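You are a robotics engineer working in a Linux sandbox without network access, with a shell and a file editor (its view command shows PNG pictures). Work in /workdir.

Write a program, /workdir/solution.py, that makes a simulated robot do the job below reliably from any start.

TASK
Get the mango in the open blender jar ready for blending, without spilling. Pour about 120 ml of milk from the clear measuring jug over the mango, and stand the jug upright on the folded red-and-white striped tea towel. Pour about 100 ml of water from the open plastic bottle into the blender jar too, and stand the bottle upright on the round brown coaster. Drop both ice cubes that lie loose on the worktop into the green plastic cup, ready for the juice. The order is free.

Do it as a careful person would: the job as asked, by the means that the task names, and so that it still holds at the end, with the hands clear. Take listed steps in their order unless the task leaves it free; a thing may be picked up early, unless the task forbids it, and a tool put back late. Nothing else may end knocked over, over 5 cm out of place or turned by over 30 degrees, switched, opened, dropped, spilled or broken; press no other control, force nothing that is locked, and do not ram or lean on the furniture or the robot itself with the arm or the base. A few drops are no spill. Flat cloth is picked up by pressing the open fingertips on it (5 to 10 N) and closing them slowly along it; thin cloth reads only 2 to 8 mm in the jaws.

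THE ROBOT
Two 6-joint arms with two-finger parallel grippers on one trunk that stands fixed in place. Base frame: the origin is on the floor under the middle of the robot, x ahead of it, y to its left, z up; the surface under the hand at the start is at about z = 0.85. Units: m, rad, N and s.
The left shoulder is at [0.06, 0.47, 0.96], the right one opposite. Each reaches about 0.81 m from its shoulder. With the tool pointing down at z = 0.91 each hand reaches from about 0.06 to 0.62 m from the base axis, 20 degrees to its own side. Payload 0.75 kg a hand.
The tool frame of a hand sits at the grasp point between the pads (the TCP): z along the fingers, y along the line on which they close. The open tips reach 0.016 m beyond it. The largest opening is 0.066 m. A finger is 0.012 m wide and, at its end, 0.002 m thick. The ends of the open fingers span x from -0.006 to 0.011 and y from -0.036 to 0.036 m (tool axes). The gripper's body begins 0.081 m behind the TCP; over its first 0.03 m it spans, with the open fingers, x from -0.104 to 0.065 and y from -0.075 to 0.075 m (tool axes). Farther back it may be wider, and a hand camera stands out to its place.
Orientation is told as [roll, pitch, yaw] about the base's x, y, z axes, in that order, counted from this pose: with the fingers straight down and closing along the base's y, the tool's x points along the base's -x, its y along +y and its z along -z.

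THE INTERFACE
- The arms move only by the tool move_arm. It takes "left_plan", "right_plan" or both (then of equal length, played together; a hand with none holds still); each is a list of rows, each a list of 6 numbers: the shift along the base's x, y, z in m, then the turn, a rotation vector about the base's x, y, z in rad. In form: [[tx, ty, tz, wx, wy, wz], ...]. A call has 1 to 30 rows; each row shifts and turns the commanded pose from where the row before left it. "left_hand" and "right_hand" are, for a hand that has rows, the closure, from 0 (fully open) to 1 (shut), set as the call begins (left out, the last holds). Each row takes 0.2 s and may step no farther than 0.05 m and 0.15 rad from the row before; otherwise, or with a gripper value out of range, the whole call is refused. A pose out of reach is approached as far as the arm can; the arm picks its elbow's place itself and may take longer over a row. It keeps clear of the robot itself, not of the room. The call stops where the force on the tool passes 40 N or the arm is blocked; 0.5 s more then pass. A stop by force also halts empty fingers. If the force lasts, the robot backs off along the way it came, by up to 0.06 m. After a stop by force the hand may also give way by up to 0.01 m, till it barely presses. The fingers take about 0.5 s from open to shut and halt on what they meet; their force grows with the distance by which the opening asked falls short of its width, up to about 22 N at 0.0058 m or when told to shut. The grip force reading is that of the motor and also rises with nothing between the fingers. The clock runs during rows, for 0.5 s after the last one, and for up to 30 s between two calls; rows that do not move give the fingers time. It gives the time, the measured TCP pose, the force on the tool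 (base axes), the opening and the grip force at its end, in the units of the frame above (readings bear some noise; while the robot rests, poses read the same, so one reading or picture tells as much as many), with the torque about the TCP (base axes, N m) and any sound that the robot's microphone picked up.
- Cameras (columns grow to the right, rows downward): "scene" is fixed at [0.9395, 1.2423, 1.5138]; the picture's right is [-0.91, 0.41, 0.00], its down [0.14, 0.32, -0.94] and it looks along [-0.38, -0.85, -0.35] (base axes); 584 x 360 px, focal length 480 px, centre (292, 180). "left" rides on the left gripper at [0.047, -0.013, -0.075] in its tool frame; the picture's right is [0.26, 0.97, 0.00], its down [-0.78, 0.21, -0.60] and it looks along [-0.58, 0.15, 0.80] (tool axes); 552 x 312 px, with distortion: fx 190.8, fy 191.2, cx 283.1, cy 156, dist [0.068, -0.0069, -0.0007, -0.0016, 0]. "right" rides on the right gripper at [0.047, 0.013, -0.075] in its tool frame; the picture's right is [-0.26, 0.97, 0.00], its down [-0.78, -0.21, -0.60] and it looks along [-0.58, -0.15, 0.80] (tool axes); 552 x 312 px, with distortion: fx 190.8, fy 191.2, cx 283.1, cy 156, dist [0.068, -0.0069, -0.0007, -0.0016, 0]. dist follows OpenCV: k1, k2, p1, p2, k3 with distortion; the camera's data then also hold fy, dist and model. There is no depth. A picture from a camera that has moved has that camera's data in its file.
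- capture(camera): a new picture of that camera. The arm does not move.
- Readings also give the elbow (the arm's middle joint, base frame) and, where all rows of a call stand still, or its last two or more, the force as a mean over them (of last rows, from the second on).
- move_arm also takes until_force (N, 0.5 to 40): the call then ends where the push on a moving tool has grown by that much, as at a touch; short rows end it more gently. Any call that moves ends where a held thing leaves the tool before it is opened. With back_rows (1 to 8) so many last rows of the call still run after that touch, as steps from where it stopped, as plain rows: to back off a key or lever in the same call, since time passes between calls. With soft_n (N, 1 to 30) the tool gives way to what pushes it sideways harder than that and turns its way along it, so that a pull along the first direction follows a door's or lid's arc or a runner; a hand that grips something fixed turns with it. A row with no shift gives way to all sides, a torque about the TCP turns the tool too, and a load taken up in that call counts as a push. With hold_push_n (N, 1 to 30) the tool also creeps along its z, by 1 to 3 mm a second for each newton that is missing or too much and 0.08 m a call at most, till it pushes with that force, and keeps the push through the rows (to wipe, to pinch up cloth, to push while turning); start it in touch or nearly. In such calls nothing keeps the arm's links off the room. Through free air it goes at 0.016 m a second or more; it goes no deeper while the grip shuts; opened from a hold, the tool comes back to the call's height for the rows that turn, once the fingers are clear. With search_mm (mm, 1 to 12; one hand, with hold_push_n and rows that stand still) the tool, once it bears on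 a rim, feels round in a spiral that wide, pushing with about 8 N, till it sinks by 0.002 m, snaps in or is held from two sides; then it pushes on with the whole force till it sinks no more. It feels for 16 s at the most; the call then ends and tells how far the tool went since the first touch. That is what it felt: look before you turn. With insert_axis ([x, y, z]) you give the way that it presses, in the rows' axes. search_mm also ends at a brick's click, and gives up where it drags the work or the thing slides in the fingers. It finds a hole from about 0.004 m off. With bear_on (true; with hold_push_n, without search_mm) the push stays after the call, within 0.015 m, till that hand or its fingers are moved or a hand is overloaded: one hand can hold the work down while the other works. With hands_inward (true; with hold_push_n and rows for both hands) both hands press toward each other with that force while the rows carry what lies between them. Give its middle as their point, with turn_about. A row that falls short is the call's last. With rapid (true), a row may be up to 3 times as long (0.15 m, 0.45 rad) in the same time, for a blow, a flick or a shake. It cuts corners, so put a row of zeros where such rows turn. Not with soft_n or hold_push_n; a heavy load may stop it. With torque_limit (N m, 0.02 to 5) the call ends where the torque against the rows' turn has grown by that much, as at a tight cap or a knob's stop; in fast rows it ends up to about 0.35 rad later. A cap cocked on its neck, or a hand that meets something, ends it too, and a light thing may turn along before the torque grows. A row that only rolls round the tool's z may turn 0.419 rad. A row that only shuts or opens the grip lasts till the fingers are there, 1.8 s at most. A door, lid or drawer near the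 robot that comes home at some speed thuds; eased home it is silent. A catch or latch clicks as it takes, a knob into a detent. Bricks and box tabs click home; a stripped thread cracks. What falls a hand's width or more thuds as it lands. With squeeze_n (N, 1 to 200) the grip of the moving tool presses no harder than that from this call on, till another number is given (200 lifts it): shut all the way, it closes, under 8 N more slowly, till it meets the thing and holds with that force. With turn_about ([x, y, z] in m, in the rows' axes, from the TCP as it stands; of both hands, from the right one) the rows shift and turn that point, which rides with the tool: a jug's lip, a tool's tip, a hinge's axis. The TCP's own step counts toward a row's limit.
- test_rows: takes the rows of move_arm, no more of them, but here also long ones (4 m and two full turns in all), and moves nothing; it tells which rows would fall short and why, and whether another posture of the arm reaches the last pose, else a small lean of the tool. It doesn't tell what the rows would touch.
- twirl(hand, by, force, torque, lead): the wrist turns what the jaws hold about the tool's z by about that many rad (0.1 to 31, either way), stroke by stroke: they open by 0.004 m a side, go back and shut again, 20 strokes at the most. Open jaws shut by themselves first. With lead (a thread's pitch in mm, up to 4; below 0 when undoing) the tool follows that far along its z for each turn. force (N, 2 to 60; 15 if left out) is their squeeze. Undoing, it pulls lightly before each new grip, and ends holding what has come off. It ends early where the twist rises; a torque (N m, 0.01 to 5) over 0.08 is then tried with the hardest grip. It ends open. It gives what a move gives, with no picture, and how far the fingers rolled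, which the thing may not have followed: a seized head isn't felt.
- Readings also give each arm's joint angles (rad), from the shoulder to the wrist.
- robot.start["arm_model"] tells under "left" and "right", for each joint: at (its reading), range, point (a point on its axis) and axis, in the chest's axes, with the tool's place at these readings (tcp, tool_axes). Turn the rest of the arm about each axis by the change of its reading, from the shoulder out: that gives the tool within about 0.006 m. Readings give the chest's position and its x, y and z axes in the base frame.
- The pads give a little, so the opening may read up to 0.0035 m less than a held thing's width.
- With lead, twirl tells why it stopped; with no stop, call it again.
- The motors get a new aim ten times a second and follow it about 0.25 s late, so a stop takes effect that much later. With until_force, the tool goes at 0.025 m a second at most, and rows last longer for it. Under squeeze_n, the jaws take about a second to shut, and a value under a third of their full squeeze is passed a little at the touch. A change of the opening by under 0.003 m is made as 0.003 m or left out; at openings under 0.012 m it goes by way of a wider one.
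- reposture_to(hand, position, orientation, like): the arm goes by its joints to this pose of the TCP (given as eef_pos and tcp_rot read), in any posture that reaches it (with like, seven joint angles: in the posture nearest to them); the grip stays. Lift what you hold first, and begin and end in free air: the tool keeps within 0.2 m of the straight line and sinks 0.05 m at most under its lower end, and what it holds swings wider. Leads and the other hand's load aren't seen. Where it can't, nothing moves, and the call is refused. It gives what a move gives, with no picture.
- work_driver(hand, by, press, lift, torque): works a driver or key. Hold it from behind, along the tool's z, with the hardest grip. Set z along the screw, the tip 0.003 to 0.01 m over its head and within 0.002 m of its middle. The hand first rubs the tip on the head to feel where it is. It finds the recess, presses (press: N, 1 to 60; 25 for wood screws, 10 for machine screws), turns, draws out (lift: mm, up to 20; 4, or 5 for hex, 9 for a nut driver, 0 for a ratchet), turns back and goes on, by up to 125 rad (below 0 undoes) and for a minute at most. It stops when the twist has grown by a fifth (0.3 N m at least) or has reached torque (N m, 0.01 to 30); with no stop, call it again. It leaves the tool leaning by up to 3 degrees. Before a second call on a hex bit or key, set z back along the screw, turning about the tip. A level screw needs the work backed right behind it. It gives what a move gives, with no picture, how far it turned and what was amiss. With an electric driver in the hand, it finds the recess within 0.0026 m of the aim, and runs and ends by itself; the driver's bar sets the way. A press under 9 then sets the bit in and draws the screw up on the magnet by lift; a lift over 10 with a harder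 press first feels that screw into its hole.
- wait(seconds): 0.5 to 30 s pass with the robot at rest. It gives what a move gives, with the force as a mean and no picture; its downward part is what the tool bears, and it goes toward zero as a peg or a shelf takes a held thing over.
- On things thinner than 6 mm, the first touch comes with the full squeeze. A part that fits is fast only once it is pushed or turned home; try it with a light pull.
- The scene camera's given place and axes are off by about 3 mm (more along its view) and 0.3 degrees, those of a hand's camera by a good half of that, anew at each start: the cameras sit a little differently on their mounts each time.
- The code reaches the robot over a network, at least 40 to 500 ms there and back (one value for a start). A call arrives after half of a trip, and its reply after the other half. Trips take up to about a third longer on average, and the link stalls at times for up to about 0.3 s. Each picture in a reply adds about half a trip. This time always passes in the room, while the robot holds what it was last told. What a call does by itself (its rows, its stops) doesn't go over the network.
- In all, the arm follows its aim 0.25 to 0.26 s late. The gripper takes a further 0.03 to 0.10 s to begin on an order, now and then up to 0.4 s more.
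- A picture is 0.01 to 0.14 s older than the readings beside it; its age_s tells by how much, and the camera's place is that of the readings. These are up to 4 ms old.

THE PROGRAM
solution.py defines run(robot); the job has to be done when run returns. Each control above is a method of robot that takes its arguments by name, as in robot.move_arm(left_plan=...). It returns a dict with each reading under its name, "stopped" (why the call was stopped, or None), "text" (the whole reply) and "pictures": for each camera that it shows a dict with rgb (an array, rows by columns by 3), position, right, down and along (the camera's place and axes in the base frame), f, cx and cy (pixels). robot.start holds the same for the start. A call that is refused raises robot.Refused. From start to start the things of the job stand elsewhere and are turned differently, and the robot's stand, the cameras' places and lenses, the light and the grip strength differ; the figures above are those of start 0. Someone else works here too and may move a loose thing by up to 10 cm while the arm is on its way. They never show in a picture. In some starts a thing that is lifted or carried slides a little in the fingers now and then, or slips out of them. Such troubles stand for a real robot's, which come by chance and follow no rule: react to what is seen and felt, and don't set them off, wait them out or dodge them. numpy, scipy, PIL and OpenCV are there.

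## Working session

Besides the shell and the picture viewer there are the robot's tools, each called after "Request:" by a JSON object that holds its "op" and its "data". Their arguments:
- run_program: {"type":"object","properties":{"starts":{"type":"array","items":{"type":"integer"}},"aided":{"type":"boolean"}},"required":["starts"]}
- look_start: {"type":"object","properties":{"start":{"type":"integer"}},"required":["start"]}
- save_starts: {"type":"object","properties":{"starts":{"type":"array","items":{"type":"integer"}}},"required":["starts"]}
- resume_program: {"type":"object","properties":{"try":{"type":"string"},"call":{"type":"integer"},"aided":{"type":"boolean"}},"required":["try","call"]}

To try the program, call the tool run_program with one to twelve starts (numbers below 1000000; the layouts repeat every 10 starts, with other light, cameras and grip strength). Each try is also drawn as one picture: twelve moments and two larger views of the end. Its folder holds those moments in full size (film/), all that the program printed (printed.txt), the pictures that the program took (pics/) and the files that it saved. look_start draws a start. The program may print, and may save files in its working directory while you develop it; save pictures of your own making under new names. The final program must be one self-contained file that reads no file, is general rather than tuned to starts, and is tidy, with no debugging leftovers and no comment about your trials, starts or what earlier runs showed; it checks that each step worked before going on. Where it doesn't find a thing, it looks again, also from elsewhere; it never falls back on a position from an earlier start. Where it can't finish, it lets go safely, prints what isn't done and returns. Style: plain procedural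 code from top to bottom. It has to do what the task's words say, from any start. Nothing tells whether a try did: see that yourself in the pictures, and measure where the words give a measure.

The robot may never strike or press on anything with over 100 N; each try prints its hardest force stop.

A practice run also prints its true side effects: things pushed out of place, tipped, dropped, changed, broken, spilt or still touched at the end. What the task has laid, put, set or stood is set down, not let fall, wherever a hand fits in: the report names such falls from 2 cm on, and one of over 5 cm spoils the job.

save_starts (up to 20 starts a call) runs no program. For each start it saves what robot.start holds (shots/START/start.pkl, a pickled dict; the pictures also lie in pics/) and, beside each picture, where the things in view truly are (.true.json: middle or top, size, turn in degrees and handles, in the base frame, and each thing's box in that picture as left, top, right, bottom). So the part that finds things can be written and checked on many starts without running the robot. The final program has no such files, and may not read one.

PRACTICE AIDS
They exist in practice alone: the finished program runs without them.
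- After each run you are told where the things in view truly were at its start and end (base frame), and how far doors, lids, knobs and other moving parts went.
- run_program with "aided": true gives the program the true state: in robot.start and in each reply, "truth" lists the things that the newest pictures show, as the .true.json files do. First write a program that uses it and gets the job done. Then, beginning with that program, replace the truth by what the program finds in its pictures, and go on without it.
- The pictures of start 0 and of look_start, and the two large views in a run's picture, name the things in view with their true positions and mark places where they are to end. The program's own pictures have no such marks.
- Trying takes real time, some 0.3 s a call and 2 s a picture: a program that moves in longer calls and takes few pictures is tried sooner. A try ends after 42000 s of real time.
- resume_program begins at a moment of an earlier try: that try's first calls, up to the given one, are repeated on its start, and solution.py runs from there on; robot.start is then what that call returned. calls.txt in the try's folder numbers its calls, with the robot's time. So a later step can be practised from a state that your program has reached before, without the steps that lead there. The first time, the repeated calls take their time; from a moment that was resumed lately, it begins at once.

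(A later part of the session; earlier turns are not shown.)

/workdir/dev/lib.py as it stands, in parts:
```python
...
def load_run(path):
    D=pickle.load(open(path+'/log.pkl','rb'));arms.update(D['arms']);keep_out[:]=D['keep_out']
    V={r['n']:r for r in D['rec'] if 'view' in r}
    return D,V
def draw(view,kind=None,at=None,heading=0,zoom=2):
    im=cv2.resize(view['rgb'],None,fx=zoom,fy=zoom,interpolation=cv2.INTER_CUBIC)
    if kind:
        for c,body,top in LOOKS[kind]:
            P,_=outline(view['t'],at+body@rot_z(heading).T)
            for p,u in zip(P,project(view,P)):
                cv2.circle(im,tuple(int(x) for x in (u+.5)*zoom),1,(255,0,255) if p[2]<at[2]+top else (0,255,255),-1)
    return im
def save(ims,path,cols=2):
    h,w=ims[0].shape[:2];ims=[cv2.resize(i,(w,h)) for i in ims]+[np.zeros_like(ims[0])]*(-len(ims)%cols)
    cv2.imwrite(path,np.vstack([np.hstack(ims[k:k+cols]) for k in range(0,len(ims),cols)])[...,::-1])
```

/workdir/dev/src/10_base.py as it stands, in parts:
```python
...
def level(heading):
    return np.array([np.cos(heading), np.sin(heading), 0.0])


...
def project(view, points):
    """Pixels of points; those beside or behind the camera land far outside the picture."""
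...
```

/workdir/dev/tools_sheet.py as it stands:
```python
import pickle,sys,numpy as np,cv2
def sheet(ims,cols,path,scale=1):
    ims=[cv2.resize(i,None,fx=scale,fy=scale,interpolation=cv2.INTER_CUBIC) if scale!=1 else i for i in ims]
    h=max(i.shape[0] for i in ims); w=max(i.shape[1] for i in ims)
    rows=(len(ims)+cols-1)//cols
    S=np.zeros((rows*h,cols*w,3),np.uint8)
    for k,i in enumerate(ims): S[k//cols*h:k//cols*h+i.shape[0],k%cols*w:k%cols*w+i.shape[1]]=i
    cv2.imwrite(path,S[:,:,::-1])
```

Request:
{"op": "run_program", "data": {"starts": [10,11,12,13,14,15,16,18,19], "aided": true}}

```text
start 10: the program ran to its end; ended at 393 s after 273 calls; force stops 0; side effects: none; picture: runs/019_start10/film.png
truly, at the start (base frame, m): measuring jug middle [0.304, -0.139, 0.922], turned 98.0 degrees; blender jar middle [0.48, 0.076, 0.966], turned -90.0 degrees; folded tea towel middle [0.611, -0.185, 0.858], turned 92.0 degrees; water bottle middle [0.462, 0.243, 0.956], turned 5.0 degrees; coaster middle [0.423, 0.491, 0.853], turned 80.0 degrees; plastic cup middle [0.305, 0.044, 0.9], turned 18.0 degrees; tea strainer middle [0.35, -0.4, 0.874], turned -90.0 degrees; drinking glass middle [0.55, -0.5, 0.912], turned -30.0 degrees; drinking glass middle [0.54, -0.37, 0.912], turned -50.0 degrees; spoon middle [0.29, 0.8, 0.859], turned -90.0 degrees; mango middle [0.618, 0.448, 0.883], turned -28.0 degrees; mango piece middle [0.485, 0.12, 0.989], turned -16.0 degrees; mango piece middle [0.456, 0.115, 0.952], turned -101.0 degrees
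truly, at the end (base frame, m): measuring jug middle [0.618, -0.163, 0.939], turned 95.0 degrees; blender jar middle [0.48, 0.076, 0.966], turned -90.0 degrees; folded tea towel middle [0.616, -0.19, 0.858], turned 92.0 degrees; water bottle middle [0.423, 0.491, 0.962], turned 103.0 degrees; coaster middle [0.423, 0.491, 0.853], turned 80.0 degrees; ice cube middle [0.32, 0.043, 0.887], turned 16.0 degrees; plastic cup middle [0.305, 0.044, 0.9], turned 18.0 degrees; ice cube middle [0.308, 0.036, 0.865], turned -165.0 degrees; tea strainer middle [0.35, -0.4, 0.874], turned -90.0 degrees; drinking glass middle [0.55, -0.5, 0.912], turned -30.0 degrees; drinking glass middle [0.54, -0.37, 0.912], turned -50.0 degrees; mango middle [0.618, 0.448, 0.883], turned -28.0 degrees; mango piece middle [0.485, 0.12, 0.989], turned -15.0 degrees; mango middle [0.65, 0.527, 0.884], turned -20.0 degrees
truly, parts that move: blender speed dial turns from 0 (shut) to 120 (open) degrees: 0 at the start, 0 to 0 on the way, 0 at the end; drive coupling turns from 0 (shut) to 360 (open) degrees: -0 at the start, -0 to -0 on the way, -0 at the end; pulse button slides from 0 (shut) to 3 (open) mm: -0 at the start, -0 to -0 on the way, -0 at the end; top counter drawer slides from 0 (shut) to 475 (open) mm: 0 at the start, 0 to 0 on the way, 0 at the end; safety pin slides from 0 (shut) to 5 (open) mm: -0 at the start, -0 to -0 on the way, -0 at the end; left counter cupboard door turns from 0 (shut) to 108 (open) degrees: 0 at the start, 0 to 0 on the way, 0 at the end
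Poured 99 ml of water.
Poured 120 ml of milk.
Done.

start 11: the program ran to its end; ended at 408 s after 323 calls; force stops 0; side effects: strainer tipped; strainer was pushed out of place; picture: runs/019_start11/film.png
truly, at the start (base frame, m): measuring jug middle [0.281, -0.243, 0.922], turned 84.0 degrees; blender jar middle [0.48, 0.026, 0.966], turned -90.0 degrees; folded tea towel middle [0.629, -0.236, 0.858], turned -174.0 degrees; water bottle middle [0.368, 0.204, 0.956], turned -117.0 degrees; coaster middle [0.353, 0.357, 0.853], turned 163.0 degrees; plastic cup middle [0.26, 0.033, 0.9], turned -3.0 degrees; tea strainer middle [0.35, -0.45, 0.874], turned -90.0 degrees; drinking glass middle [0.54, -0.42, 0.912], turned -50.0 degrees; drinking glass middle [0.55, -0.55, 0.912], turned -30.0 degrees; spoon middle [0.29, 0.75, 0.859], turned -90.0 degrees; mango middle [0.618, 0.398, 0.883], turned -28.0 degrees; mango middle [0.65, 0.477, 0.884], turned -20.0 degrees
truly, at the end (base frame, m): measuring jug middle [0.623, -0.219, 0.939], turned 141.0 degrees; blender jar middle [0.48, 0.026, 0.966], turned -90.0 degrees; folded tea towel middle [0.631, -0.236, 0.858], turned -174.0 degrees; water bottle middle [0.348, 0.353, 0.962], turned -140.0 degrees; coaster middle [0.353, 0.357, 0.853], turned 163.0 degrees; plastic cup middle [0.255, 0.028, 0.9], turned -1.0 degrees; drinking glass middle [0.54, -0.42, 0.912], turned -50.0 degrees; drinking glass middle [0.55, -0.55, 0.912], turned -30.0 degrees; spoon middle [0.29, 0.75, 0.859], turned -90.0 degrees; mango middle [0.618, 0.398, 0.883], turned -28.0 degrees; mango middle [0.65, 0.477, 0.884], turned -20.0 degrees
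truly, parts that move: blender speed dial turns from 0 (shut) to 120 (open) degrees: 0 at the start, 0 to 0 on the way, 0 at the end; drive coupling turns from 0 (shut) to 360 (open) degrees: -0 at the start, -0 to -0 on the way, -0 at the end; pulse button slides from 0 (shut) to 3 (open) mm: -0 at the start, -0 to -0 on the way, -0 at the end; top counter drawer slides from 0 (shut) to 475 (open) mm: 0 at the start, 0 to 0 on the way, 0 at the end; safety pin slides from 0 (shut) to 5 (open) mm: -0 at the start, -0 to -0 on the way, -0 at the end; right counter cupboard door turns from 0 (shut) to 108 (open) degrees: 0 at the start, 0 to 0 on the way, 0 at the end
Poured 96 ml of water.
Poured 121 ml of milk.
Trouble: the ice cube 1 isn't found.
Done.

start 12: the program ran to its end; ended at 377 s after 294 calls; force stops 0; side effects: none; picture: runs/019_start12/film.png
truly, at the start (base frame, m): measuring jug middle [0.317, -0.246, 0.922], turned 158.0 degrees; blender jar middle [0.48, -0.024, 0.966], turned -90.0 degrees; folded tea towel middle [0.563, -0.227, 0.858], turned 100.0 degrees; water bottle middle [0.422, 0.174, 0.956], turned 18.0 degrees; coaster middle [0.334, 0.359, 0.853], turned -72.0 degrees; plastic cup middle [0.352, -0.067, 0.9], turned 172.0 degrees; tea strainer middle [0.35, -0.5, 0.874], turned -90.0 degrees; drinking glass middle [0.54, -0.47, 0.912], turned -50.0 degrees; spoon middle [0.29, 0.7, 0.859], turned -90.0 degrees; drinking glass middle [0.55, -0.6, 0.912], turned -30.0 degrees; mango middle [0.618, 0.348, 0.883], turned -28.0 degrees
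truly, at the end (base frame, m): measuring jug middle [0.55, -0.211, 0.939], turned 158.0 degrees; blender jar middle [0.48, -0.024, 0.966], turned -90.0 degrees; folded tea towel middle [0.566, -0.227, 0.858], turned 101.0 degrees; water bottle middle [0.334, 0.361, 0.962], turned -22.0 degrees; coaster middle [0.334, 0.359, 0.853], turned -72.0 degrees; ice cube middle [0.348, -0.056, 0.884], turned -41.0 degrees; plastic cup middle [0.354, -0.065, 0.9], turned 174.0 degrees; tea strainer middle [0.35, -0.5, 0.874], turned -90.0 degrees; drinking glass middle [0.54, -0.47, 0.912], turned -50.0 degrees; drinking glass middle [0.55, -0.6, 0.912], turned -30.0 degrees; mango middle [0.618, 0.348, 0.883], turned -28.0 degrees
truly, parts that move: blender speed dial turns from 0 (shut) to 120 (open) degrees: 0 at the start, 0 to 0 on the way, 0 at the end; drive coupling turns from 0 (shut) to 360 (open) degrees: -0 at the start, -0 to -0 on the way, -0 at the end; pulse button slides from 0 (shut) to 3 (open) mm: -0 at the start, -0 to -0 on the way, -0 at the end; safety pin slides from 0 (shut) to 5 (open) mm: -0 at the start, -0 to -0 on the way, -0 at the end
Poured 100 ml of water.
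Poured 122 ml of milk.
Done.

start 13: the program ran to its end; ended at 453 s after 357 calls; force stops 0; side effects: none; picture: runs/019_start13/film.png
truly, at the start (base frame, m): measuring jug middle [0.322, -0.177, 0.922], turned -31.0 degrees; blender jar middle [0.48, 0.026, 0.966], turned -90.0 degrees; folded tea towel middle [0.636, -0.227, 0.858], turned -28.0 degrees; water bottle middle [0.413, 0.212, 0.956], turned 171.0 degrees; coaster middle [0.401, 0.352, 0.853], turned -44.0 degrees; plastic cup middle [0.263, 0.0, 0.9], turned 11.0 degrees; tea strainer middle [0.35, -0.45, 0.874], turned -90.0 degrees; drinking glass middle [0.54, -0.42, 0.912], turned -50.0 degrees; drinking glass middle [0.55, -0.55, 0.912], turned -30.0 degrees; spoon middle [0.29, 0.75, 0.859], turned -90.0 degrees; mango middle [0.618, 0.398, 0.883], turned -28.0 degrees; mango middle [0.65, 0.477, 0.884], turned -20.0 degrees
truly, at the end (base frame, m): measuring jug middle [0.62, -0.241, 0.939], turned -131.0 degrees; blender jar middle [0.48, 0.026, 0.966], turned -90.0 degrees; folded tea towel middle [0.638, -0.22, 0.858], turned -30.0 degrees; water bottle middle [0.403, 0.357, 0.962], turned -98.0 degrees; coaster middle [0.401, 0.352, 0.853], turned -44.0 degrees; ice cube middle [0.272, -0.006, 0.887], turned -148.0 degrees; plastic cup middle [0.263, 0.001, 0.9], turned 11.0 degrees; ice cube middle [0.266, 0.002, 0.865], turned 55.0 degrees; tea strainer middle [0.35, -0.45, 0.874], turned -90.0 degrees; drinking glass middle [0.54, -0.42, 0.912], turned -50.0 degrees; drinking glass middle [0.55, -0.55, 0.912], turned -30.0 degrees; mango middle [0.618, 0.398, 0.883], turned -28.0 degrees; mango middle [0.65, 0.477, 0.884], turned -20.0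 degrees
truly, parts that move: blender speed dial turns from 0 (shut) to 120 (open) degrees: 0 at the start, 0 to 0 on the way, 0 at the end; drive coupling turns from 0 (shut) to 360 (open) degrees: -0 at the start, -0 to -0 on the way, -0 at the end; pulse button slides from 0 (shut) to 3 (open) mm: -0 at the start, -0 to -0 on the way, -0 at the end; safety pin slides from 0 (shut) to 5 (open) mm: -0 at the start, -0 to -0 on the way, -0 at the end
Poured 104 ml of water.
Trouble: the towel doesn't stay in its place.
Poured 115 ml of milk.
Done.

start 14: the program ran to its end; ended at 411 s after 286 calls; force stops 0; side effects: none; picture: runs/019_start14/film.png
truly, at the start (base frame, m): measuring jug middle [0.358, -0.237, 0.922], turned 97.0 degrees; blender jar middle [0.53, -0.024, 0.966], turned -90.0 degrees; folded tea towel middle [0.583, -0.259, 0.858], turned 158.0 degrees; water bottle middle [0.446, 0.186, 0.956], turned 44.0 degrees; coaster middle [0.377, 0.353, 0.853], turned 87.0 degrees; plastic cup middle [0.334, -0.065, 0.9], turned 106.0 degrees; ice cube middle [0.293, 0.191, 0.861], turned 111.0 degrees; tea strainer middle [0.4, -0.5, 0.874], turned -90.0 degrees; spoon middle [0.34, 0.7, 0.859], turned -90.0 degrees; drinking glass middle [0.59, -0.47, 0.912], turned -50.0 degrees; drinking glass middle [0.6, -0.6, 0.912], turned -30.0 degrees
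truly, at the end (base frame, m): measuring jug middle [0.575, -0.248, 0.939], turned 141.0 degrees; blender jar middle [0.53, -0.024, 0.966], turned -90.0 degrees; folded tea towel middle [0.587, -0.263, 0.858], turned 159.0 degrees; water bottle middle [0.38, 0.359, 0.962], turned 134.0 degrees; coaster middle [0.377, 0.353, 0.853], turned 87.0 degrees; plastic cup middle [0.333, -0.064, 0.9], turned 106.0 degrees; ice cube middle [0.331, -0.054, 0.882], turned 14.0 degrees; tea strainer middle [0.4, -0.5, 0.874], turned -90.0 degrees; drinking glass middle [0.59, -0.47, 0.912], turned -50.0 degrees; drinking glass middle [0.6, -0.6, 0.912], turned -30.0 degrees
truly, parts that move: blender speed dial turns from 0 (shut) to 120 (open) degrees: 0 at the start, 0 to 0 on the way, 0 at the end; pulse button slides from 0 (shut) to 3 (open) mm: -0 at the start, -0 to -0 on the way, -0 at the end; drive coupling turns from 0 (shut) to 360 (open) degrees: -0 at the start, -0 to -0 on the way, -0 at the end; left counter cupboard door turns from 0 (shut) to 108 (open) degrees: 0 at the start, 0 to 0 on the way, 0 at the end
Poured 96 ml of water.
Poured 121 ml of milk.
Done.

start 15: the program ran to its end; ended at 556 s after 462 calls; force stops 0; side effects: beaker tipped; beaker was pushed out of place; picture: runs/019_start15/film.png
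truly, at the start (base frame, m): measuring jug middle [0.349, -0.271, 0.922], turned -40.0 degrees; blender jar middle [0.48, -0.024, 0.966], turned -90.0 degrees; folded tea towel middle [0.637, -0.223, 0.858], turned 90.0 degrees; water bottle middle [0.395, 0.132, 0.956], turned 179.0 degrees; coaster middle [0.383, 0.294, 0.853], turned 97.0 degrees; plastic cup middle [0.268, -0.092, 0.9], turned 55.0 degrees; ice cube middle [0.382, -0.035, 0.861], turned 164.0 degrees; tea strainer middle [0.35, -0.5, 0.874], turned -90.0 degrees; drinking glass middle [0.54, -0.47, 0.912], turned -50.0 degrees; spoon middle [0.29, 0.7, 0.859], turned -90.0 degrees; drinking glass middle [0.55, -0.6, 0.912], turned -30.0 degrees; mango middle [0.618, 0.348, 0.883], turned -28.0 degrees; mango middle [0.65, 0.427, 0.884], turned -20.0 degrees
truly, at the end (base frame, m): measuring jug middle [0.638, -0.244, 0.939], turned -99.0 degrees; blender jar middle [0.48, -0.024, 0.966], turned -90.0 degrees; folded tea towel middle [0.638, -0.222, 0.858], turned 90.0 degrees; water bottle middle [0.383, 0.293, 0.962], turned -111.0 degrees; coaster middle [0.383, 0.294, 0.853], turned 97.0 degrees; plastic cup middle [0.267, -0.098, 0.882], turned 119.0 degrees; ice cube middle [0.38, -0.084, 0.861], turned -151.0 degrees; tea strainer middle [0.35, -0.5, 0.874], turned -90.0 degrees; drinking glass middle [0.54, -0.47, 0.912], turned -50.0 degrees; drinking glass middle [0.55, -0.6, 0.912], turned -30.0 degrees; mango middle [0.618, 0.348, 0.883], turned -28.0 degrees; mango middle [0.65, 0.427, 0.884], turned -20.0 degrees
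truly, parts that move: blender speed dial turns from 0 (shut) to 120 (open) degrees: 0 at the start, 0 to 0 on the way, 0 at the end; drive coupling turns from 0 (shut) to 360 (open) degrees: -0 at the start, -0 to -0 on the way, -0 at the end; pulse button slides from 0 (shut) to 3 (open) mm: -0 at the start, -0 to -0 on the way, -0 at the end; left counter cupboard door turns from 0 (shut) to 108 (open) degrees: 0 at the start, 0 to 0 on the way, 0 at the end; safety pin slides from 0 (shut) to 5 (open) mm: -0 at the start, -0 to -0 on the way, -0 at the end
Poured 98 ml of water.
Poured 122 ml of milk.
Trouble: the cup doesn't stay in its place.
Trouble: the cup doesn't stay in its place.
Trouble: the cup doesn't stay in its place.
Trouble: the cup doesn't stay in its place.
Not done: dropping the second ice cube into the cup.

start 16: the program ran to its end; ended at 339 s after 264 calls; force stops 0; side effects: none; picture: runs/019_start16/film.png
truly, at the start (base frame, m): measuring jug middle [0.367, -0.157, 0.922], turned 173.0 degrees; blender jar middle [0.53, 0.026, 0.966], turned -90.0 degrees; folded tea towel middle [0.689, -0.245, 0.858], turned 175.0 degrees; water bottle middle [0.359, 0.315, 0.956], turned 171.0 degrees; coaster middle [0.47, 0.32, 0.853], turned -90.0 degrees; ice cube middle [0.32, 0.214, 0.861], turned -107.0 degrees; plastic cup middle [0.341, 0.027, 0.9], turned -77.0 degrees; ice cube middle [0.405, 0.213, 0.861], turned 173.0 degrees; tea strainer middle [0.4, -0.45, 0.874], turned -90.0 degrees; drinking glass middle [0.59, -0.42, 0.912], turned -50.0 degrees; spoon middle [0.34, 0.75, 0.859], turned -90.0 degrees; drinking glass middle [0.6, -0.55, 0.912], turned -30.0 degrees
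truly, at the end (base frame, m): measuring jug middle [0.693, -0.218, 0.939], turned 98.0 degrees; blender jar middle [0.53, 0.026, 0.966], turned -90.0 degrees; folded tea towel middle [0.69, -0.247, 0.858], turned 175.0 degrees; water bottle middle [0.471, 0.321, 0.962], turned 152.0 degrees; coaster middle [0.47, 0.32, 0.853], turned -90.0 degrees; ice cube middle [0.339, 0.027, 0.865], turned 159.0 degrees; plastic cup middle [0.341, 0.027, 0.9], turned -77.0 degrees; ice cube middle [0.343, 0.027, 0.888], turned 140.0 degrees; tea strainer middle [0.4, -0.45, 0.874], turned -90.0 degrees; drinking glass middle [0.59, -0.42, 0.912], turned -50.0 degrees; drinking glass middle [0.6, -0.55, 0.912], turned -30.0 degrees
truly, parts that move: blender speed dial turns from 0 (shut) to 120 (open) degrees: 0 at the start, 0 to 0 on the way, 0 at the end; pulse button slides from 0 (shut) to 3 (open) mm: -0 at the start, -0 to -0 on the way, -0 at the end; drive coupling turns from 0 (shut) to 360 (open) degrees: -0 at the start, -0 to -0 on the way, -0 at the end; safety pin slides from 0 (shut) to 5 (open) mm: -0 at the start, -0 to -0 on the way, -0 at the end
Poured 101 ml of water.
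Poured 118 ml of milk.
Done.

start 18: the program ran to its end; ended at 539 s after 318 calls; force stops 0; side effects: none; picture: runs/019_start18/film.png
truly, at the start (base frame, m): measuring jug middle [0.313, -0.346, 0.922], turned -9.0 degrees; blender jar middle [0.48, -0.074, 0.966], turned -90.0 degrees; folded tea towel middle [0.613, -0.318, 0.858], turned -159.0 degrees; water bottle middle [0.391, 0.158, 0.956], turned 136.0 degrees; coaster middle [0.408, 0.344, 0.853], turned -21.0 degrees; plastic cup middle [0.319, -0.079, 0.9], turned -109.0 degrees; tea strainer middle [0.35, -0.55, 0.874], turned -90.0 degrees; spoon middle [0.29, 0.65, 0.859], turned -90.0 degrees; drinking glass middle [0.54, -0.52, 0.912], turned -50.0 degrees; drinking glass middle [0.55, -0.65, 0.912], turned -30.0 degrees; mango piece middle [0.586, 0.649, 0.867], turned -60.0 degrees
truly, at the end (base frame, m): measuring jug middle [0.607, -0.332, 0.939], turned -122.0 degrees; blender jar middle [0.48, -0.074, 0.966], turned -90.0 degrees; folded tea towel middle [0.614, -0.31, 0.858], turned -159.0 degrees; water bottle middle [0.41, 0.348, 0.962], turned -141.0 degrees; coaster middle [0.408, 0.344, 0.853], turned -21.0 degrees; ice cube middle [0.313, -0.068, 0.865], turned -99.0 degrees; plastic cup middle [0.321, -0.076, 0.9], turned -110.0 degrees; tea strainer middle [0.35, -0.55, 0.874], turned -90.0 degrees; drinking glass middle [0.54, -0.52, 0.912], turned -50.0 degrees; drinking glass middle [0.55, -0.65, 0.912], turned -30.0 degrees; mango middle [0.618, 0.298, 0.883], turned -28.0 degrees; mango middle [0.65, 0.377, 0.884], turned -20.0 degrees
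truly, parts that move: blender speed dial turns from 0 (shut) to 120 (open) degrees: 0 at the start, 0 to 0 on the way, 0 at the end; pulse button slides from 0 (shut) to 3 (open) mm: -0 at the start, -0 to -0 on the way, -0 at the end; drive coupling turns from 0 (shut) to 360 (open) degrees: -0 at the start, -0 to -0 on the way, -0 at the end; top counter drawer slides from 0 (shut) to 475 (open) mm: 0 at the start, 0 to 0 on the way, 0 at the end; left counter cupboard door turns from 0 (shut) to 108 (open) degrees: 0 at the start, 0 to 0 on the way, 0 at the end
Poured 107 ml of water.
Poured 123 ml of milk.
Done.

start 19: the program ran to its end; ended at 448 s after 303 calls; force stops 0; side effects: none; picture: runs/019_start19/film.png
truly, at the start (base frame, m): measuring jug middle [0.328, -0.222, 0.922], turned 124.0 degrees; blender jar middle [0.48, 0.026, 0.966], turned -90.0 degrees; folded tea towel middle [0.567, -0.239, 0.858], turned -94.0 degrees; water bottle middle [0.283, 0.34, 0.956], turned -97.0 degrees; coaster middle [0.417, 0.383, 0.853], turned 173.0 degrees; ice cube middle [0.348, 0.246, 0.861], turned 176.0 degrees; plastic cup middle [0.287, 0.022, 0.9], turned 137.0 degrees; ice cube middle [0.379, 0.197, 0.861], turned 45.0 degrees; tea strainer middle [0.35, -0.45, 0.874], turned -90.0 degrees; drinking glass middle [0.54, -0.42, 0.912], turned -50.0 degrees; drinking glass middle [0.55, -0.55, 0.912], turned -30.0 degrees; spoon middle [0.29, 0.75, 0.859], turned -90.0 degrees; mango middle [0.618, 0.398, 0.883], turned -28.0 degrees; mango middle [0.65, 0.477, 0.884], turned -20.0 degrees
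truly, at the end (base frame, m): measuring jug middle [0.561, -0.218, 0.939], turned 113.0 degrees; blender jar middle [0.48, 0.026, 0.966], turned -90.0 degrees; folded tea towel middle [0.565, -0.247, 0.858], turned -93.0 degrees; water bottle middle [0.418, 0.387, 0.962], turned -80.0 degrees; coaster middle [0.417, 0.383, 0.853], turned 173.0 degrees; ice cube middle [0.293, 0.011, 0.887], turned -73.0 degrees; plastic cup middle [0.286, 0.023, 0.9], turned 137.0 degrees; ice cube middle [0.283, 0.025, 0.865], turned 107.0 degrees; tea strainer middle [0.35, -0.45, 0.874], turned -90.0 degrees; drinking glass middle [0.54, -0.42, 0.912], turned -50.0 degrees; drinking glass middle [0.55, -0.55, 0.912], turned -30.0 degrees; mango middle [0.618, 0.398, 0.883], turned -28.0 degrees; mango middle [0.65, 0.477, 0.884], turned -20.0 degrees
truly, parts that move: blender speed dial turns from 0 (shut) to 120 (open) degrees: 0 at the start, 0 to 0 on the way, 0 at the end; drive coupling turns from 0 (shut) to 360 (open) degrees: -0 at the start, -0 to -0 on the way, -0 at the end; pulse button slides from 0 (shut) to 3 (open) mm: -0 at the start, -0 to -0 on the way, -0 at the end
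Poured 107 ml of water.
Poured 120 ml of milk.
Done.
```

```bash
cd /workdir; grep -H "TRUE MOVE\|STOPPED\|SOUND" runs/019_start*/log.txt | cut -c10-190; echo; grep -v "level \|grip\|TROUBLE" runs/019_start11/log.txt | sed -n '/a view of the jug/,$p' | cut -c1-170 | head -60
```

```text
start10/log.txt:211  294.7 TRUE MOVE measuring jug [0.616, -0.16, 0.941] 95.0 -> [0.618, -0.163, 0.939] 95.0 0
start10/log.txt:211  294.7 TRUE MOVE folded tea towel [0.612, -0.186, 0.858] 92.0 -> [0.616, -0.19, 0.858] 92.0 0
start11/log.txt:305  383.0 TRUE MOVE tea strainer [0.35, -0.45, 0.874] -90.0 -> [0.371, -0.449, 0.874] -73.0 3
start11/log.txt:306  384.8 TRUE MOVE tea strainer [0.371, -0.449, 0.874] -73.0 -> [0.366, -0.451, 0.901] -73.0 6
start11/log.txt:307  386.0 TRUE MOVE tea strainer [0.366, -0.451, 0.901] -73.0 -> [0.371, -0.449, 0.914] -73.0 3
start11/log.txt:308  387.9 TRUE MOVE tea strainer [0.371, -0.449, 0.914] -73.0 -> [0.24, -0.079, 0.986] -100.0 27
start11/log.txt:310  390.1 TRUE MOVE tea strainer [0.239, -0.078, 0.986] -100.0 -> [0.24, -0.046, 0.959] -100.0 28
start11/log.txt:312  393.1 TRUE MOVE plastic cup [0.255, 0.027, 0.9] -3.0 -> [0.254, 0.021, 0.903] -3.0 7
start11/log.txt:315  396.8 TRUE MOVE plastic cup [0.254, 0.022, 0.903] -3.0 -> [0.255, 0.028, 0.9] -1.0 0
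start11/log.txt:315  396.8 TRUE MOVE tea strainer [0.239, -0.044, 0.96] -100.0 -> [0.244, -0.038, 0.921] -103.0 59
start15/log.txt:269  340.9 TRUE MOVE plastic cup [0.268, -0.092, 0.9] 55.0 -> [0.275, -0.084, 0.905] 56.0 13
start15/log.txt:270  342.0 TRUE MOVE plastic cup [0.275, -0.084, 0.905] 56.0 -> [0.261, -0.096, 0.904] 61.0 46
start15/log.txt:271  343.2 TRUE MOVE plastic cup [0.261, -0.096, 0.904] 61.0 -> [0.266, -0.097, 0.882] 116.0 85
start16/log.txt:135  168.7 TRUE MOVE measuring jug [0.367, -0.157, 0.922] 173.0 -> [0.363, -0.157, 0.922] 173.0 0
start16/log.txt:200  251.9 TRUE MOVE measuring jug [0.694, -0.222, 0.945] 98.0 -> [0.693, -0.218, 0.939] 98.0 0

120  153.6 right -> a view of the jug cost 0.14 gap 0.126 [ 0.8 -0.2  1.6  0.   1.9  0.1] cpu 0.0
121  153.6 spout 264 clear 0.70
121  153.6 recognise jug 1 True [err 0 0 0deg] of 0.71[err 0 0]
123  157.1 right -> the jug cost 0.58 gap 0.071 [ 1.7  0.2  2.1 -1.2  1.5  2.4] cpu 0.1
125  160.1 left -> a view of the jug cost 1.32 gap 0.061 [ 0.9  0.4  0.9  0.5  1.3 -0.8] cpu 0.0
126  160.1 in place? jug True 0.47[err 2 1]
133  171.7 left -> its rest cost 0.00 gap 0.000 [ 0.  -0.3  1.6 -0.1  1.9 -0. ] cpu 0.1
135  176.6 right -> the jar cost 1.33 gap 0.017 [ 1.2  0.2  1.3  0.5  0.5 -0.4] cpu 0.1
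136  178.2 left -> a view of the jar cost 0.38 gap 0.045 [ 0.4  0.2  1.   0.4  1.6 -0.9] cpu 0.0
137  178.2 in place? jar True 0.72[err 6 -0]
139  179.9 in place? jar True 0.71[err 9 -2]
178  229.0 left -> its rest cost 0.00 gap 0.000 [ 0.  -0.3  1.6 -0.1  1.9 -0. ] cpu 0.1
181  233.7 right -> the towel cost 0.81 gap 0.022 [ 0.4  0.2  1.9  1.8  0.5 -2.1] cpu 0.2
182  236.0 left -> a view of the towel cost 1.95 gap 0.079 [ 1.2  0.1  1.6 -0.6  0.7  0.8] cpu 0.0
183  236.0 in place? towel False 0.49[err 10 1 3deg]
184  237.1 left -> a view of the towel cost 1.62 gap 0.079 [ 1.2  0.1  1.6 -0.6  0.7  0.8] cpu 0.0
185  237.1 recognise towel 1 False [err 10 1 3deg] of 0.48[err 10 1 3deg]
186  239.2 left -> a view of the towel cost 2.32 gap 0.120 [ 1.4  0.6  0.8 -0.7  1.3  1.1] cpu 0.0
187  239.2 recognise towel 2 True [err 8 2 3deg] of 0.48[err 8 2 3deg]
190  243.4 left -> its rest cost 0.00 gap 0.000 [ 0.  -0.3  1.6 -0.1  1.9 -0. ] cpu 0.1
191  244.4 right -> the towel cost 0.41 gap 0.023 [ 0.4  0.3  1.8  1.8  0.5 -2. ] cpu 0.0
194  248.5 left -> a view of the towel cost 2.52 gap 0.119 [ 1.4  0.6  0.8 -0.7  1.3  1.1] cpu 0.1
195  248.5 in place? towel True 0.49[err 6 3 3deg]
213  267.8 touch True 9.9 mm above plan [('3.0', [4])]
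219  277.9 left -> its rest cost 0.00 gap 0.000 [ 0.  -0.3  1.6 -0.1  1.9 -0. ] cpu 0.1
220  280.9 right -> a view of the jug cost 0.76 gap 0.111 [ 0.2  0.2  1.3  0.2  1.3 -0.5] cpu 0.0
221  280.9 recognise jug 1 True [err 1 -1 -1deg] of 0.55[err 1 -1]
222  283.6 right -> its rest cost 0.00 gap 0.000 [-0.  -0.3  1.6  0.   1.9  0.1] cpu 0.0
224  286.6 left -> a view of the ice cube 1 cost 0.31 gap 0.054 [ 0.9  0.1  1.6  0.   1.2 -0.2] cpu 0.1
225  286.6 recognise ice cube 1 1 False [err 5 1 -2deg] of 0.00[err -48 -31 -38deg] 0.06[err 103 -79 -13deg] 0.03[err 127 56 29deg]
226  289.1 left -> a view of the ice cube 1 cost 0.45 gap 0.036 [ 1.1  0.4  1.3 -0.2  1.5  1.5] cpu 0.0
227  289.1 recognise ice cube 1 2 False [err 5 1 -2deg] of 0.00[err -48 -31 -38deg] 0.03[err -15 11 -3deg] 0.06[err 103 -79 -13deg]
228  291.0 left -> a view of the ice cube 1 cost 0.91 gap 0.076 [ 1.3 -0.1  1.9 -0.4  1.1  1.1] cpu 0.0
229  291.0 recognise ice cube 1 3 False [err 5 1 -2deg] of 0.00[err -48 -30 -42deg] 0.10[err 112 -89 -25deg] 0.03[err -15 11 -3deg]
230  292.9 left -> a view of the ice cube 1 cost 0.96 gap 0.164 [ 1.1 -0.1  1.5 -0.1  1.6  0.3] cpu 0.0
231  292.9 recognise ice cube 1 3 True [err 5 2 -6deg] of 0.01[err -70 -10 29deg] 0.38[err 5 2 -6deg] 0.03[err -15 11 -3deg]
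232  296.1 left -> the ice cube 1 cost 1.79 gap -0.003 [ 1.   0.6  1.1 -0.2  1.6  2.2] cpu 0.0
233  296.1 in place? ice cube 1 True 0.50[err 5 4 1deg]
245  313.6 left -> the cup cost 0.20 gap 0.049 [ 1.2  0.4  1.1 -0.   1.6  1.6] cpu 0.0
246  313.6 in place? cup True 0.49[err 5 4]
263  335.2 left -> a view of the ice cost 0.21 gap 0.046 [1.  0.3 1.3 0.  1.5 1.3] cpu 0.0
265  337.3 left -> a view of the ice cost 0.34 gap 0.061 [ 1.  -0.3  2.1 -0.2  1.3  1.4] cpu 0.0
267  339.5 left -> a view of the ice cube 1 cost 0.29 gap 0.049 [ 0.8  0.1  1.7 -0.2  1.4  1.5] cpu 0.0
268  339.5 recognise ice cube 1 1 False [no truth] of 0.00[err -36 -12 16deg] 0.09[err 5 3 -10deg] 0.08[err -23 42 -5deg] 0.01[err 173 72 40deg] 0.08[no truth] 0.12[no tr
270  343.0 left -> a view of the ice cube 1 cost 0.62 gap 0.044 [ 0.5  0.1  1.4 -0.   1.7 -0.5] cpu 0.0
271  343.0 recognise ice cube 1 2 False [err 157 132 -19deg] of 0.00[err 157 189 17deg] -0.01[err 192 78 -3deg] 0.02[err 285 229 -33deg]
273  346.5 left -> a view of the ice cube 1 cost 0.46 gap 0.038 [ 0.4  0.4  1.3  0.1  1.7 -2.4] cpu 0.0
274  346.5 recognise ice cube 1 3 False [err 157 132 -19deg] of -0.00[err 25 0 17deg] 0.00[err 161 192 31deg] -0.01[err 113 211 29deg]
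275  348.2 left -> a view of the ice cube 1 cost 0.87 gap 0.043 [ 0.   0.3  1.3  0.4  1.8 -2.1] cpu 0.0
276  348.2 recognise ice cube 1 3 False [err 157 132 -19deg] of 0.01[err 303 198 41deg] -0.01[err 24 13 -14deg] -0.02[err 26 180 -24deg]
277  349.9 left -> a view of the ice cube 1 cost 0.93 gap 0.067 [ 0.1  0.1  1.2  0.2  1.9 -1.6] cpu 0.0
278  349.9 recognise ice cube 1 3 False [no truth] of -0.00[no truth] 0.01[no truth] 0.01[no truth]
282  355.9 left -> a view of the ice cost 0.29 gap 0.044 [ 1.   0.3  1.3 -0.   1.5 -1.5] cpu 0.0
284  358.5 left -> a view of the ice cost 0.48 gap 0.040 [ 0.8 -0.4  2.2 -0.1  1.2  0.5] cpu 0.0
287  361.4 left -> a view of the ice cost 0.20 gap 0.038 [ 0.  -0.4  2.1  0.   1.4  0. ] cpu 0.1
289  363.1 left -> its rest cost 0.00 gap 0.000 [ 0.  -0.3  1.6 -0.1  1.9 -0. ] cpu 0.0
290  365.1 right -> a view of the ice cost 0.26 gap 0.072 [ 1.   0.3  1.3 -0.   1.6 -0. ] cpu 0.0
292  367.0 right -> a view of the ice cost 0.19 gap 0.136 [ 0.7 -0.1  1.9  0.   1.4  0. ] cpu 0.0
294  369.1 right -> a view of the ice cube 1 cost 0.11 gap 0.096 [ 0.3 -0.2  1.9 -0.   1.4 -0. ] cpu 0.0
295  369.1 recognise ice cube 1 1 True [no truth] of 0.05[err 6 3 -10deg] 0.00[err 180 -49 -41deg] 0.03[err 195 -107 -31deg] 0.06[err 57 -108 -15deg] -0.02[err 21 22 -8de
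```

```bash
cd /workdir; sed -n '/a view of the ice/,$p' runs/019_start15/log.txt | cut -c1-170 | head -40
```

```text
218  272.1 right -> a view of the ice cube 2 cost 0.25 gap 0.068 [ 1.3  0.4  1.2 -0.1  1.3  0.2] cpu 0.0
219  272.1 recognise ice cube 2 1 True [err -2 1 -1deg] of 0.91[err -2 1 -1deg] 0.00[err -40 -87 11deg] 0.00[err -103 -15 19deg]
220  273.9 right -> the ice cube 2 cost 0.29 gap 0.029 [ 1.2  0.6  1.1  0.1  1.2 -0.6] cpu 0.0
221  273.9 in place? ice cube 2 True 0.54[err -0 1 -1deg]
222  275.0 grip right 0.046 -> 0.046 0.1
227  286.9 grip right 0 -> 0.043 8.5
228  288.2 grip right 0.046 -> 0.046 0.1
235  297.4 grip right 0.066 -> 0.066 0.0
236  298.4 right -> a view of the ice cube 2 cost 0.18 gap 0.069 [ 1.1  0.5  1.1  0.1  1.4 -0.6] cpu 0.0
237  298.4 recognise ice cube 2 1 True [err -0 1 -3deg] of 0.00[err -39 -67 34deg] 0.40[err -0 1 -3deg] 0.00[err -14 12 -24deg]
238  299.9 right -> the ice cube 2 cost 0.21 gap 0.029 [ 1.2  0.6  1.1  0.1  1.2 -0.5] cpu 0.0
239  299.9 in place? ice cube 2 True 0.48[err -0 1 -1deg]
240  301.8 grip right 0.046 -> 0.0481 0.0
245  310.4 grip right 0 -> 0.0223 9.3
251  317.9 right -> the cup cost 0.15 gap 0.096 [ 1.   0.1  1.5  0.   1.5 -0.4] cpu 0.0
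252  317.9 in place? cup True 0.41[err 0 1]
257  325.1 grip right 0.034 -> 0.0345 0.1
263  333.5 grip right 0.066 -> 0.066 0.0
264  335.4 right -> a view of the ice cube 1 cost 0.46 gap 0.081 [ 0.9  0.2  1.4  0.   1.4 -0.1] cpu 0.0
265  335.4 recognise ice cube 1 1 True [err 0 2 -5deg] of 0.00[err -71 -66 31deg] 0.79[err 0 2 -5deg] 0.00[err 102 -22 -6deg]
266  337.4 right -> the ice cube 1 cost 2.16 gap 0.000 [ 1.   0.4  1.5 -0.2  1.  -0.1] cpu 0.0
267  337.4 in place? ice cube 1 True 0.28[err -0 3 -1deg]
268  339.3 grip right 0.046 -> 0.0469 0.0
269  340.9 TRUE MOVE plastic cup [0.268, -0.092, 0.9] 55.0 -> [0.275, -0.084, 0.905] 56.0 13
270  342.0 TRUE MOVE plastic cup [0.275, -0.084, 0.905] 56.0 -> [0.261, -0.096, 0.904] 61.0 46
271  343.2 TRUE MOVE plastic cup [0.261, -0.096, 0.904] 61.0 -> [0.266, -0.097, 0.882] 116.0 85
277  352.6 grip right 0 -> 0.0223 9.4
282  359.1 right -> the cup cost 0.12 gap 0.070 [ 1.1  0.1  1.5 -0.   1.5  0. ] cpu 0.0
283  359.1 in place? cup False 0.63[err -25 -6]
286  363.4 left -> a view of the cup cost 0.76 gap 0.048 [ 1.3 -0.   1.9 -0.3  0.7  0.5] cpu 0.1
287  363.4 recognise cup 1 False [err -31 56] of 0.24[err -31 56]
288  365.5 left -> a view of the cup cost 0.64 gap 0.044 [ 1.2  0.1  1.1  0.   1.6 -0.2] cpu 0.0
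289  365.5 recognise cup 2 True [err 20 16] of 0.22[err 20 16]
290  367.7 left -> its rest cost 0.00 gap 0.000 [-0.  -0.3  1.6  0.   1.9 -0. ] cpu 0.0
291  368.6 right -> the cup cost 0.02 gap 0.051 [ 1.   0.2  1.4  0.   1.5 -0. ] cpu 0.0
292  368.6 in place? cup False 0.10[err 0 8]
295  373.0 left -> a view of the cup cost 0.74 gap 0.045 [ 1.3 -0.   1.9 -0.2  0.7  0.4] cpu 0.1
296  373.0 recognise cup 1 True [err 12 24] of 0.22[err 12 24]
299  377.3 left -> its rest cost 0.00 gap 0.000 [-0.  -0.3  1.6  0.   1.9 -0. ] cpu 0.1
300  378.2 right -> the cup cost 0.01 gap 0.059 [ 1.1  0.2  1.4 -0.   1.5  0. ] cpu 0.0
```

```bash
cd /workdir; export OMP_NUM_THREADS=1 OPENBLAS_NUM_THREADS=1
cat >> dev/lib.py <<'E'
_N={'jug': 'measuring jug', 'jar': 'blender jar', 'towel': 'folded tea towel', 'bottle': 'water bottle', 'coaster': 'coaster', 'cup': 'plastic cup', 'ice': 'ice cube'}
def feet(T,k):
    out=[]
    for t in T or []:
        if t['name']==_N[k]:
            a=np.radians(t['yaw']);at=np.array([*t['centre'][:2],t['foot_top_z'][0]])
            if k=='jug': a+=np.pi;at=at+.0145*level(a)
            if k=='jar': at=at-.026*level(a)
            out.append((at,a))
    return out
E
cat > /tmp/v1.py <<'E'
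exec(open('/workdir/dev/lib.py').read())
ims=[]
D,V=load_run(f'/workdir/runs/019_start11')
for n in (225,227,229,264,266,268,295,297):
    if n not in V: print(n,[k for k in V if abs(k-n)<4]);continue
    v=V[n]['view'];im=draw(v,zoom=1.4)
    for at in ([.355,.082,.861],[.245,.132,.861]):
        cv2.circle(im,tuple(int(x) for x in project(v,np.array(at))*1.4),30,(255,0,255),1)
    ims.append(im)
save(ims,'/tmp/o.png')
E
python3 /tmp/v1.py; grep -A3 "^29[2-9]" runs/019_start11/log.txt | cut -c1-330 | head
```

```text
292  367.0 right -> a view of the ice cost 0.19 gap 0.136 [ 0.7 -0.1  1.9  0.   1.4  0. ] cpu 0.0
294  369.1 right -> a view of the ice cube 1 cost 0.11 gap 0.096 [ 0.3 -0.2  1.9 -0.   1.4 -0. ] cpu 0.0
295  369.1 recognise ice cube 1 1 True [no truth] of 0.05[err 6 3 -10deg] 0.00[err 180 -49 -41deg] 0.03[err 195 -107 -31deg] 0.06[err 57 -108 -15deg] -0.02[err 21 22 -8deg] -0.01[err 180 196 -31deg] 0.07[err 124 127 -22deg] 0.03[err 38 82 35deg] 0.00[no truth] 0.04[no truth] 0.07[no truth] -0.00[no truth] 0.00[no truth] 0.02[no 
296  371.2 right -> the ice cube 1 cost 1.36 gap 0.003 [ 0.4 -0.   2.  -0.2  1.3 -0.7] cpu 0.0
297  371.2 in place? ice cube 1 False -0.00[no truth]
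297  371.2 recognise ice cube 1 1 False [no truth] of 0.05[no truth] 0.00[no truth] -0.09[no truth]
298  372.6 right -> a view of the ice cube 1 cost 0.15 gap 0.096 [ 0.3 -0.2  1.9 -0.   1.4 -0.7] cpu 0.0
299  372.6 recognise ice cube 1 1 True [no truth] of 0.10[no truth] 0.35[no truth] -0.03[no truth]
300  374.6 right -> the ice cube 1 cost 1.49 gap 0.000 [ 0.5 -0.1  2.1 -0.2  1.2 -1.3] cpu 0.0
301  374.6 in place? ice cube 1 True 0.36[no truth]
```

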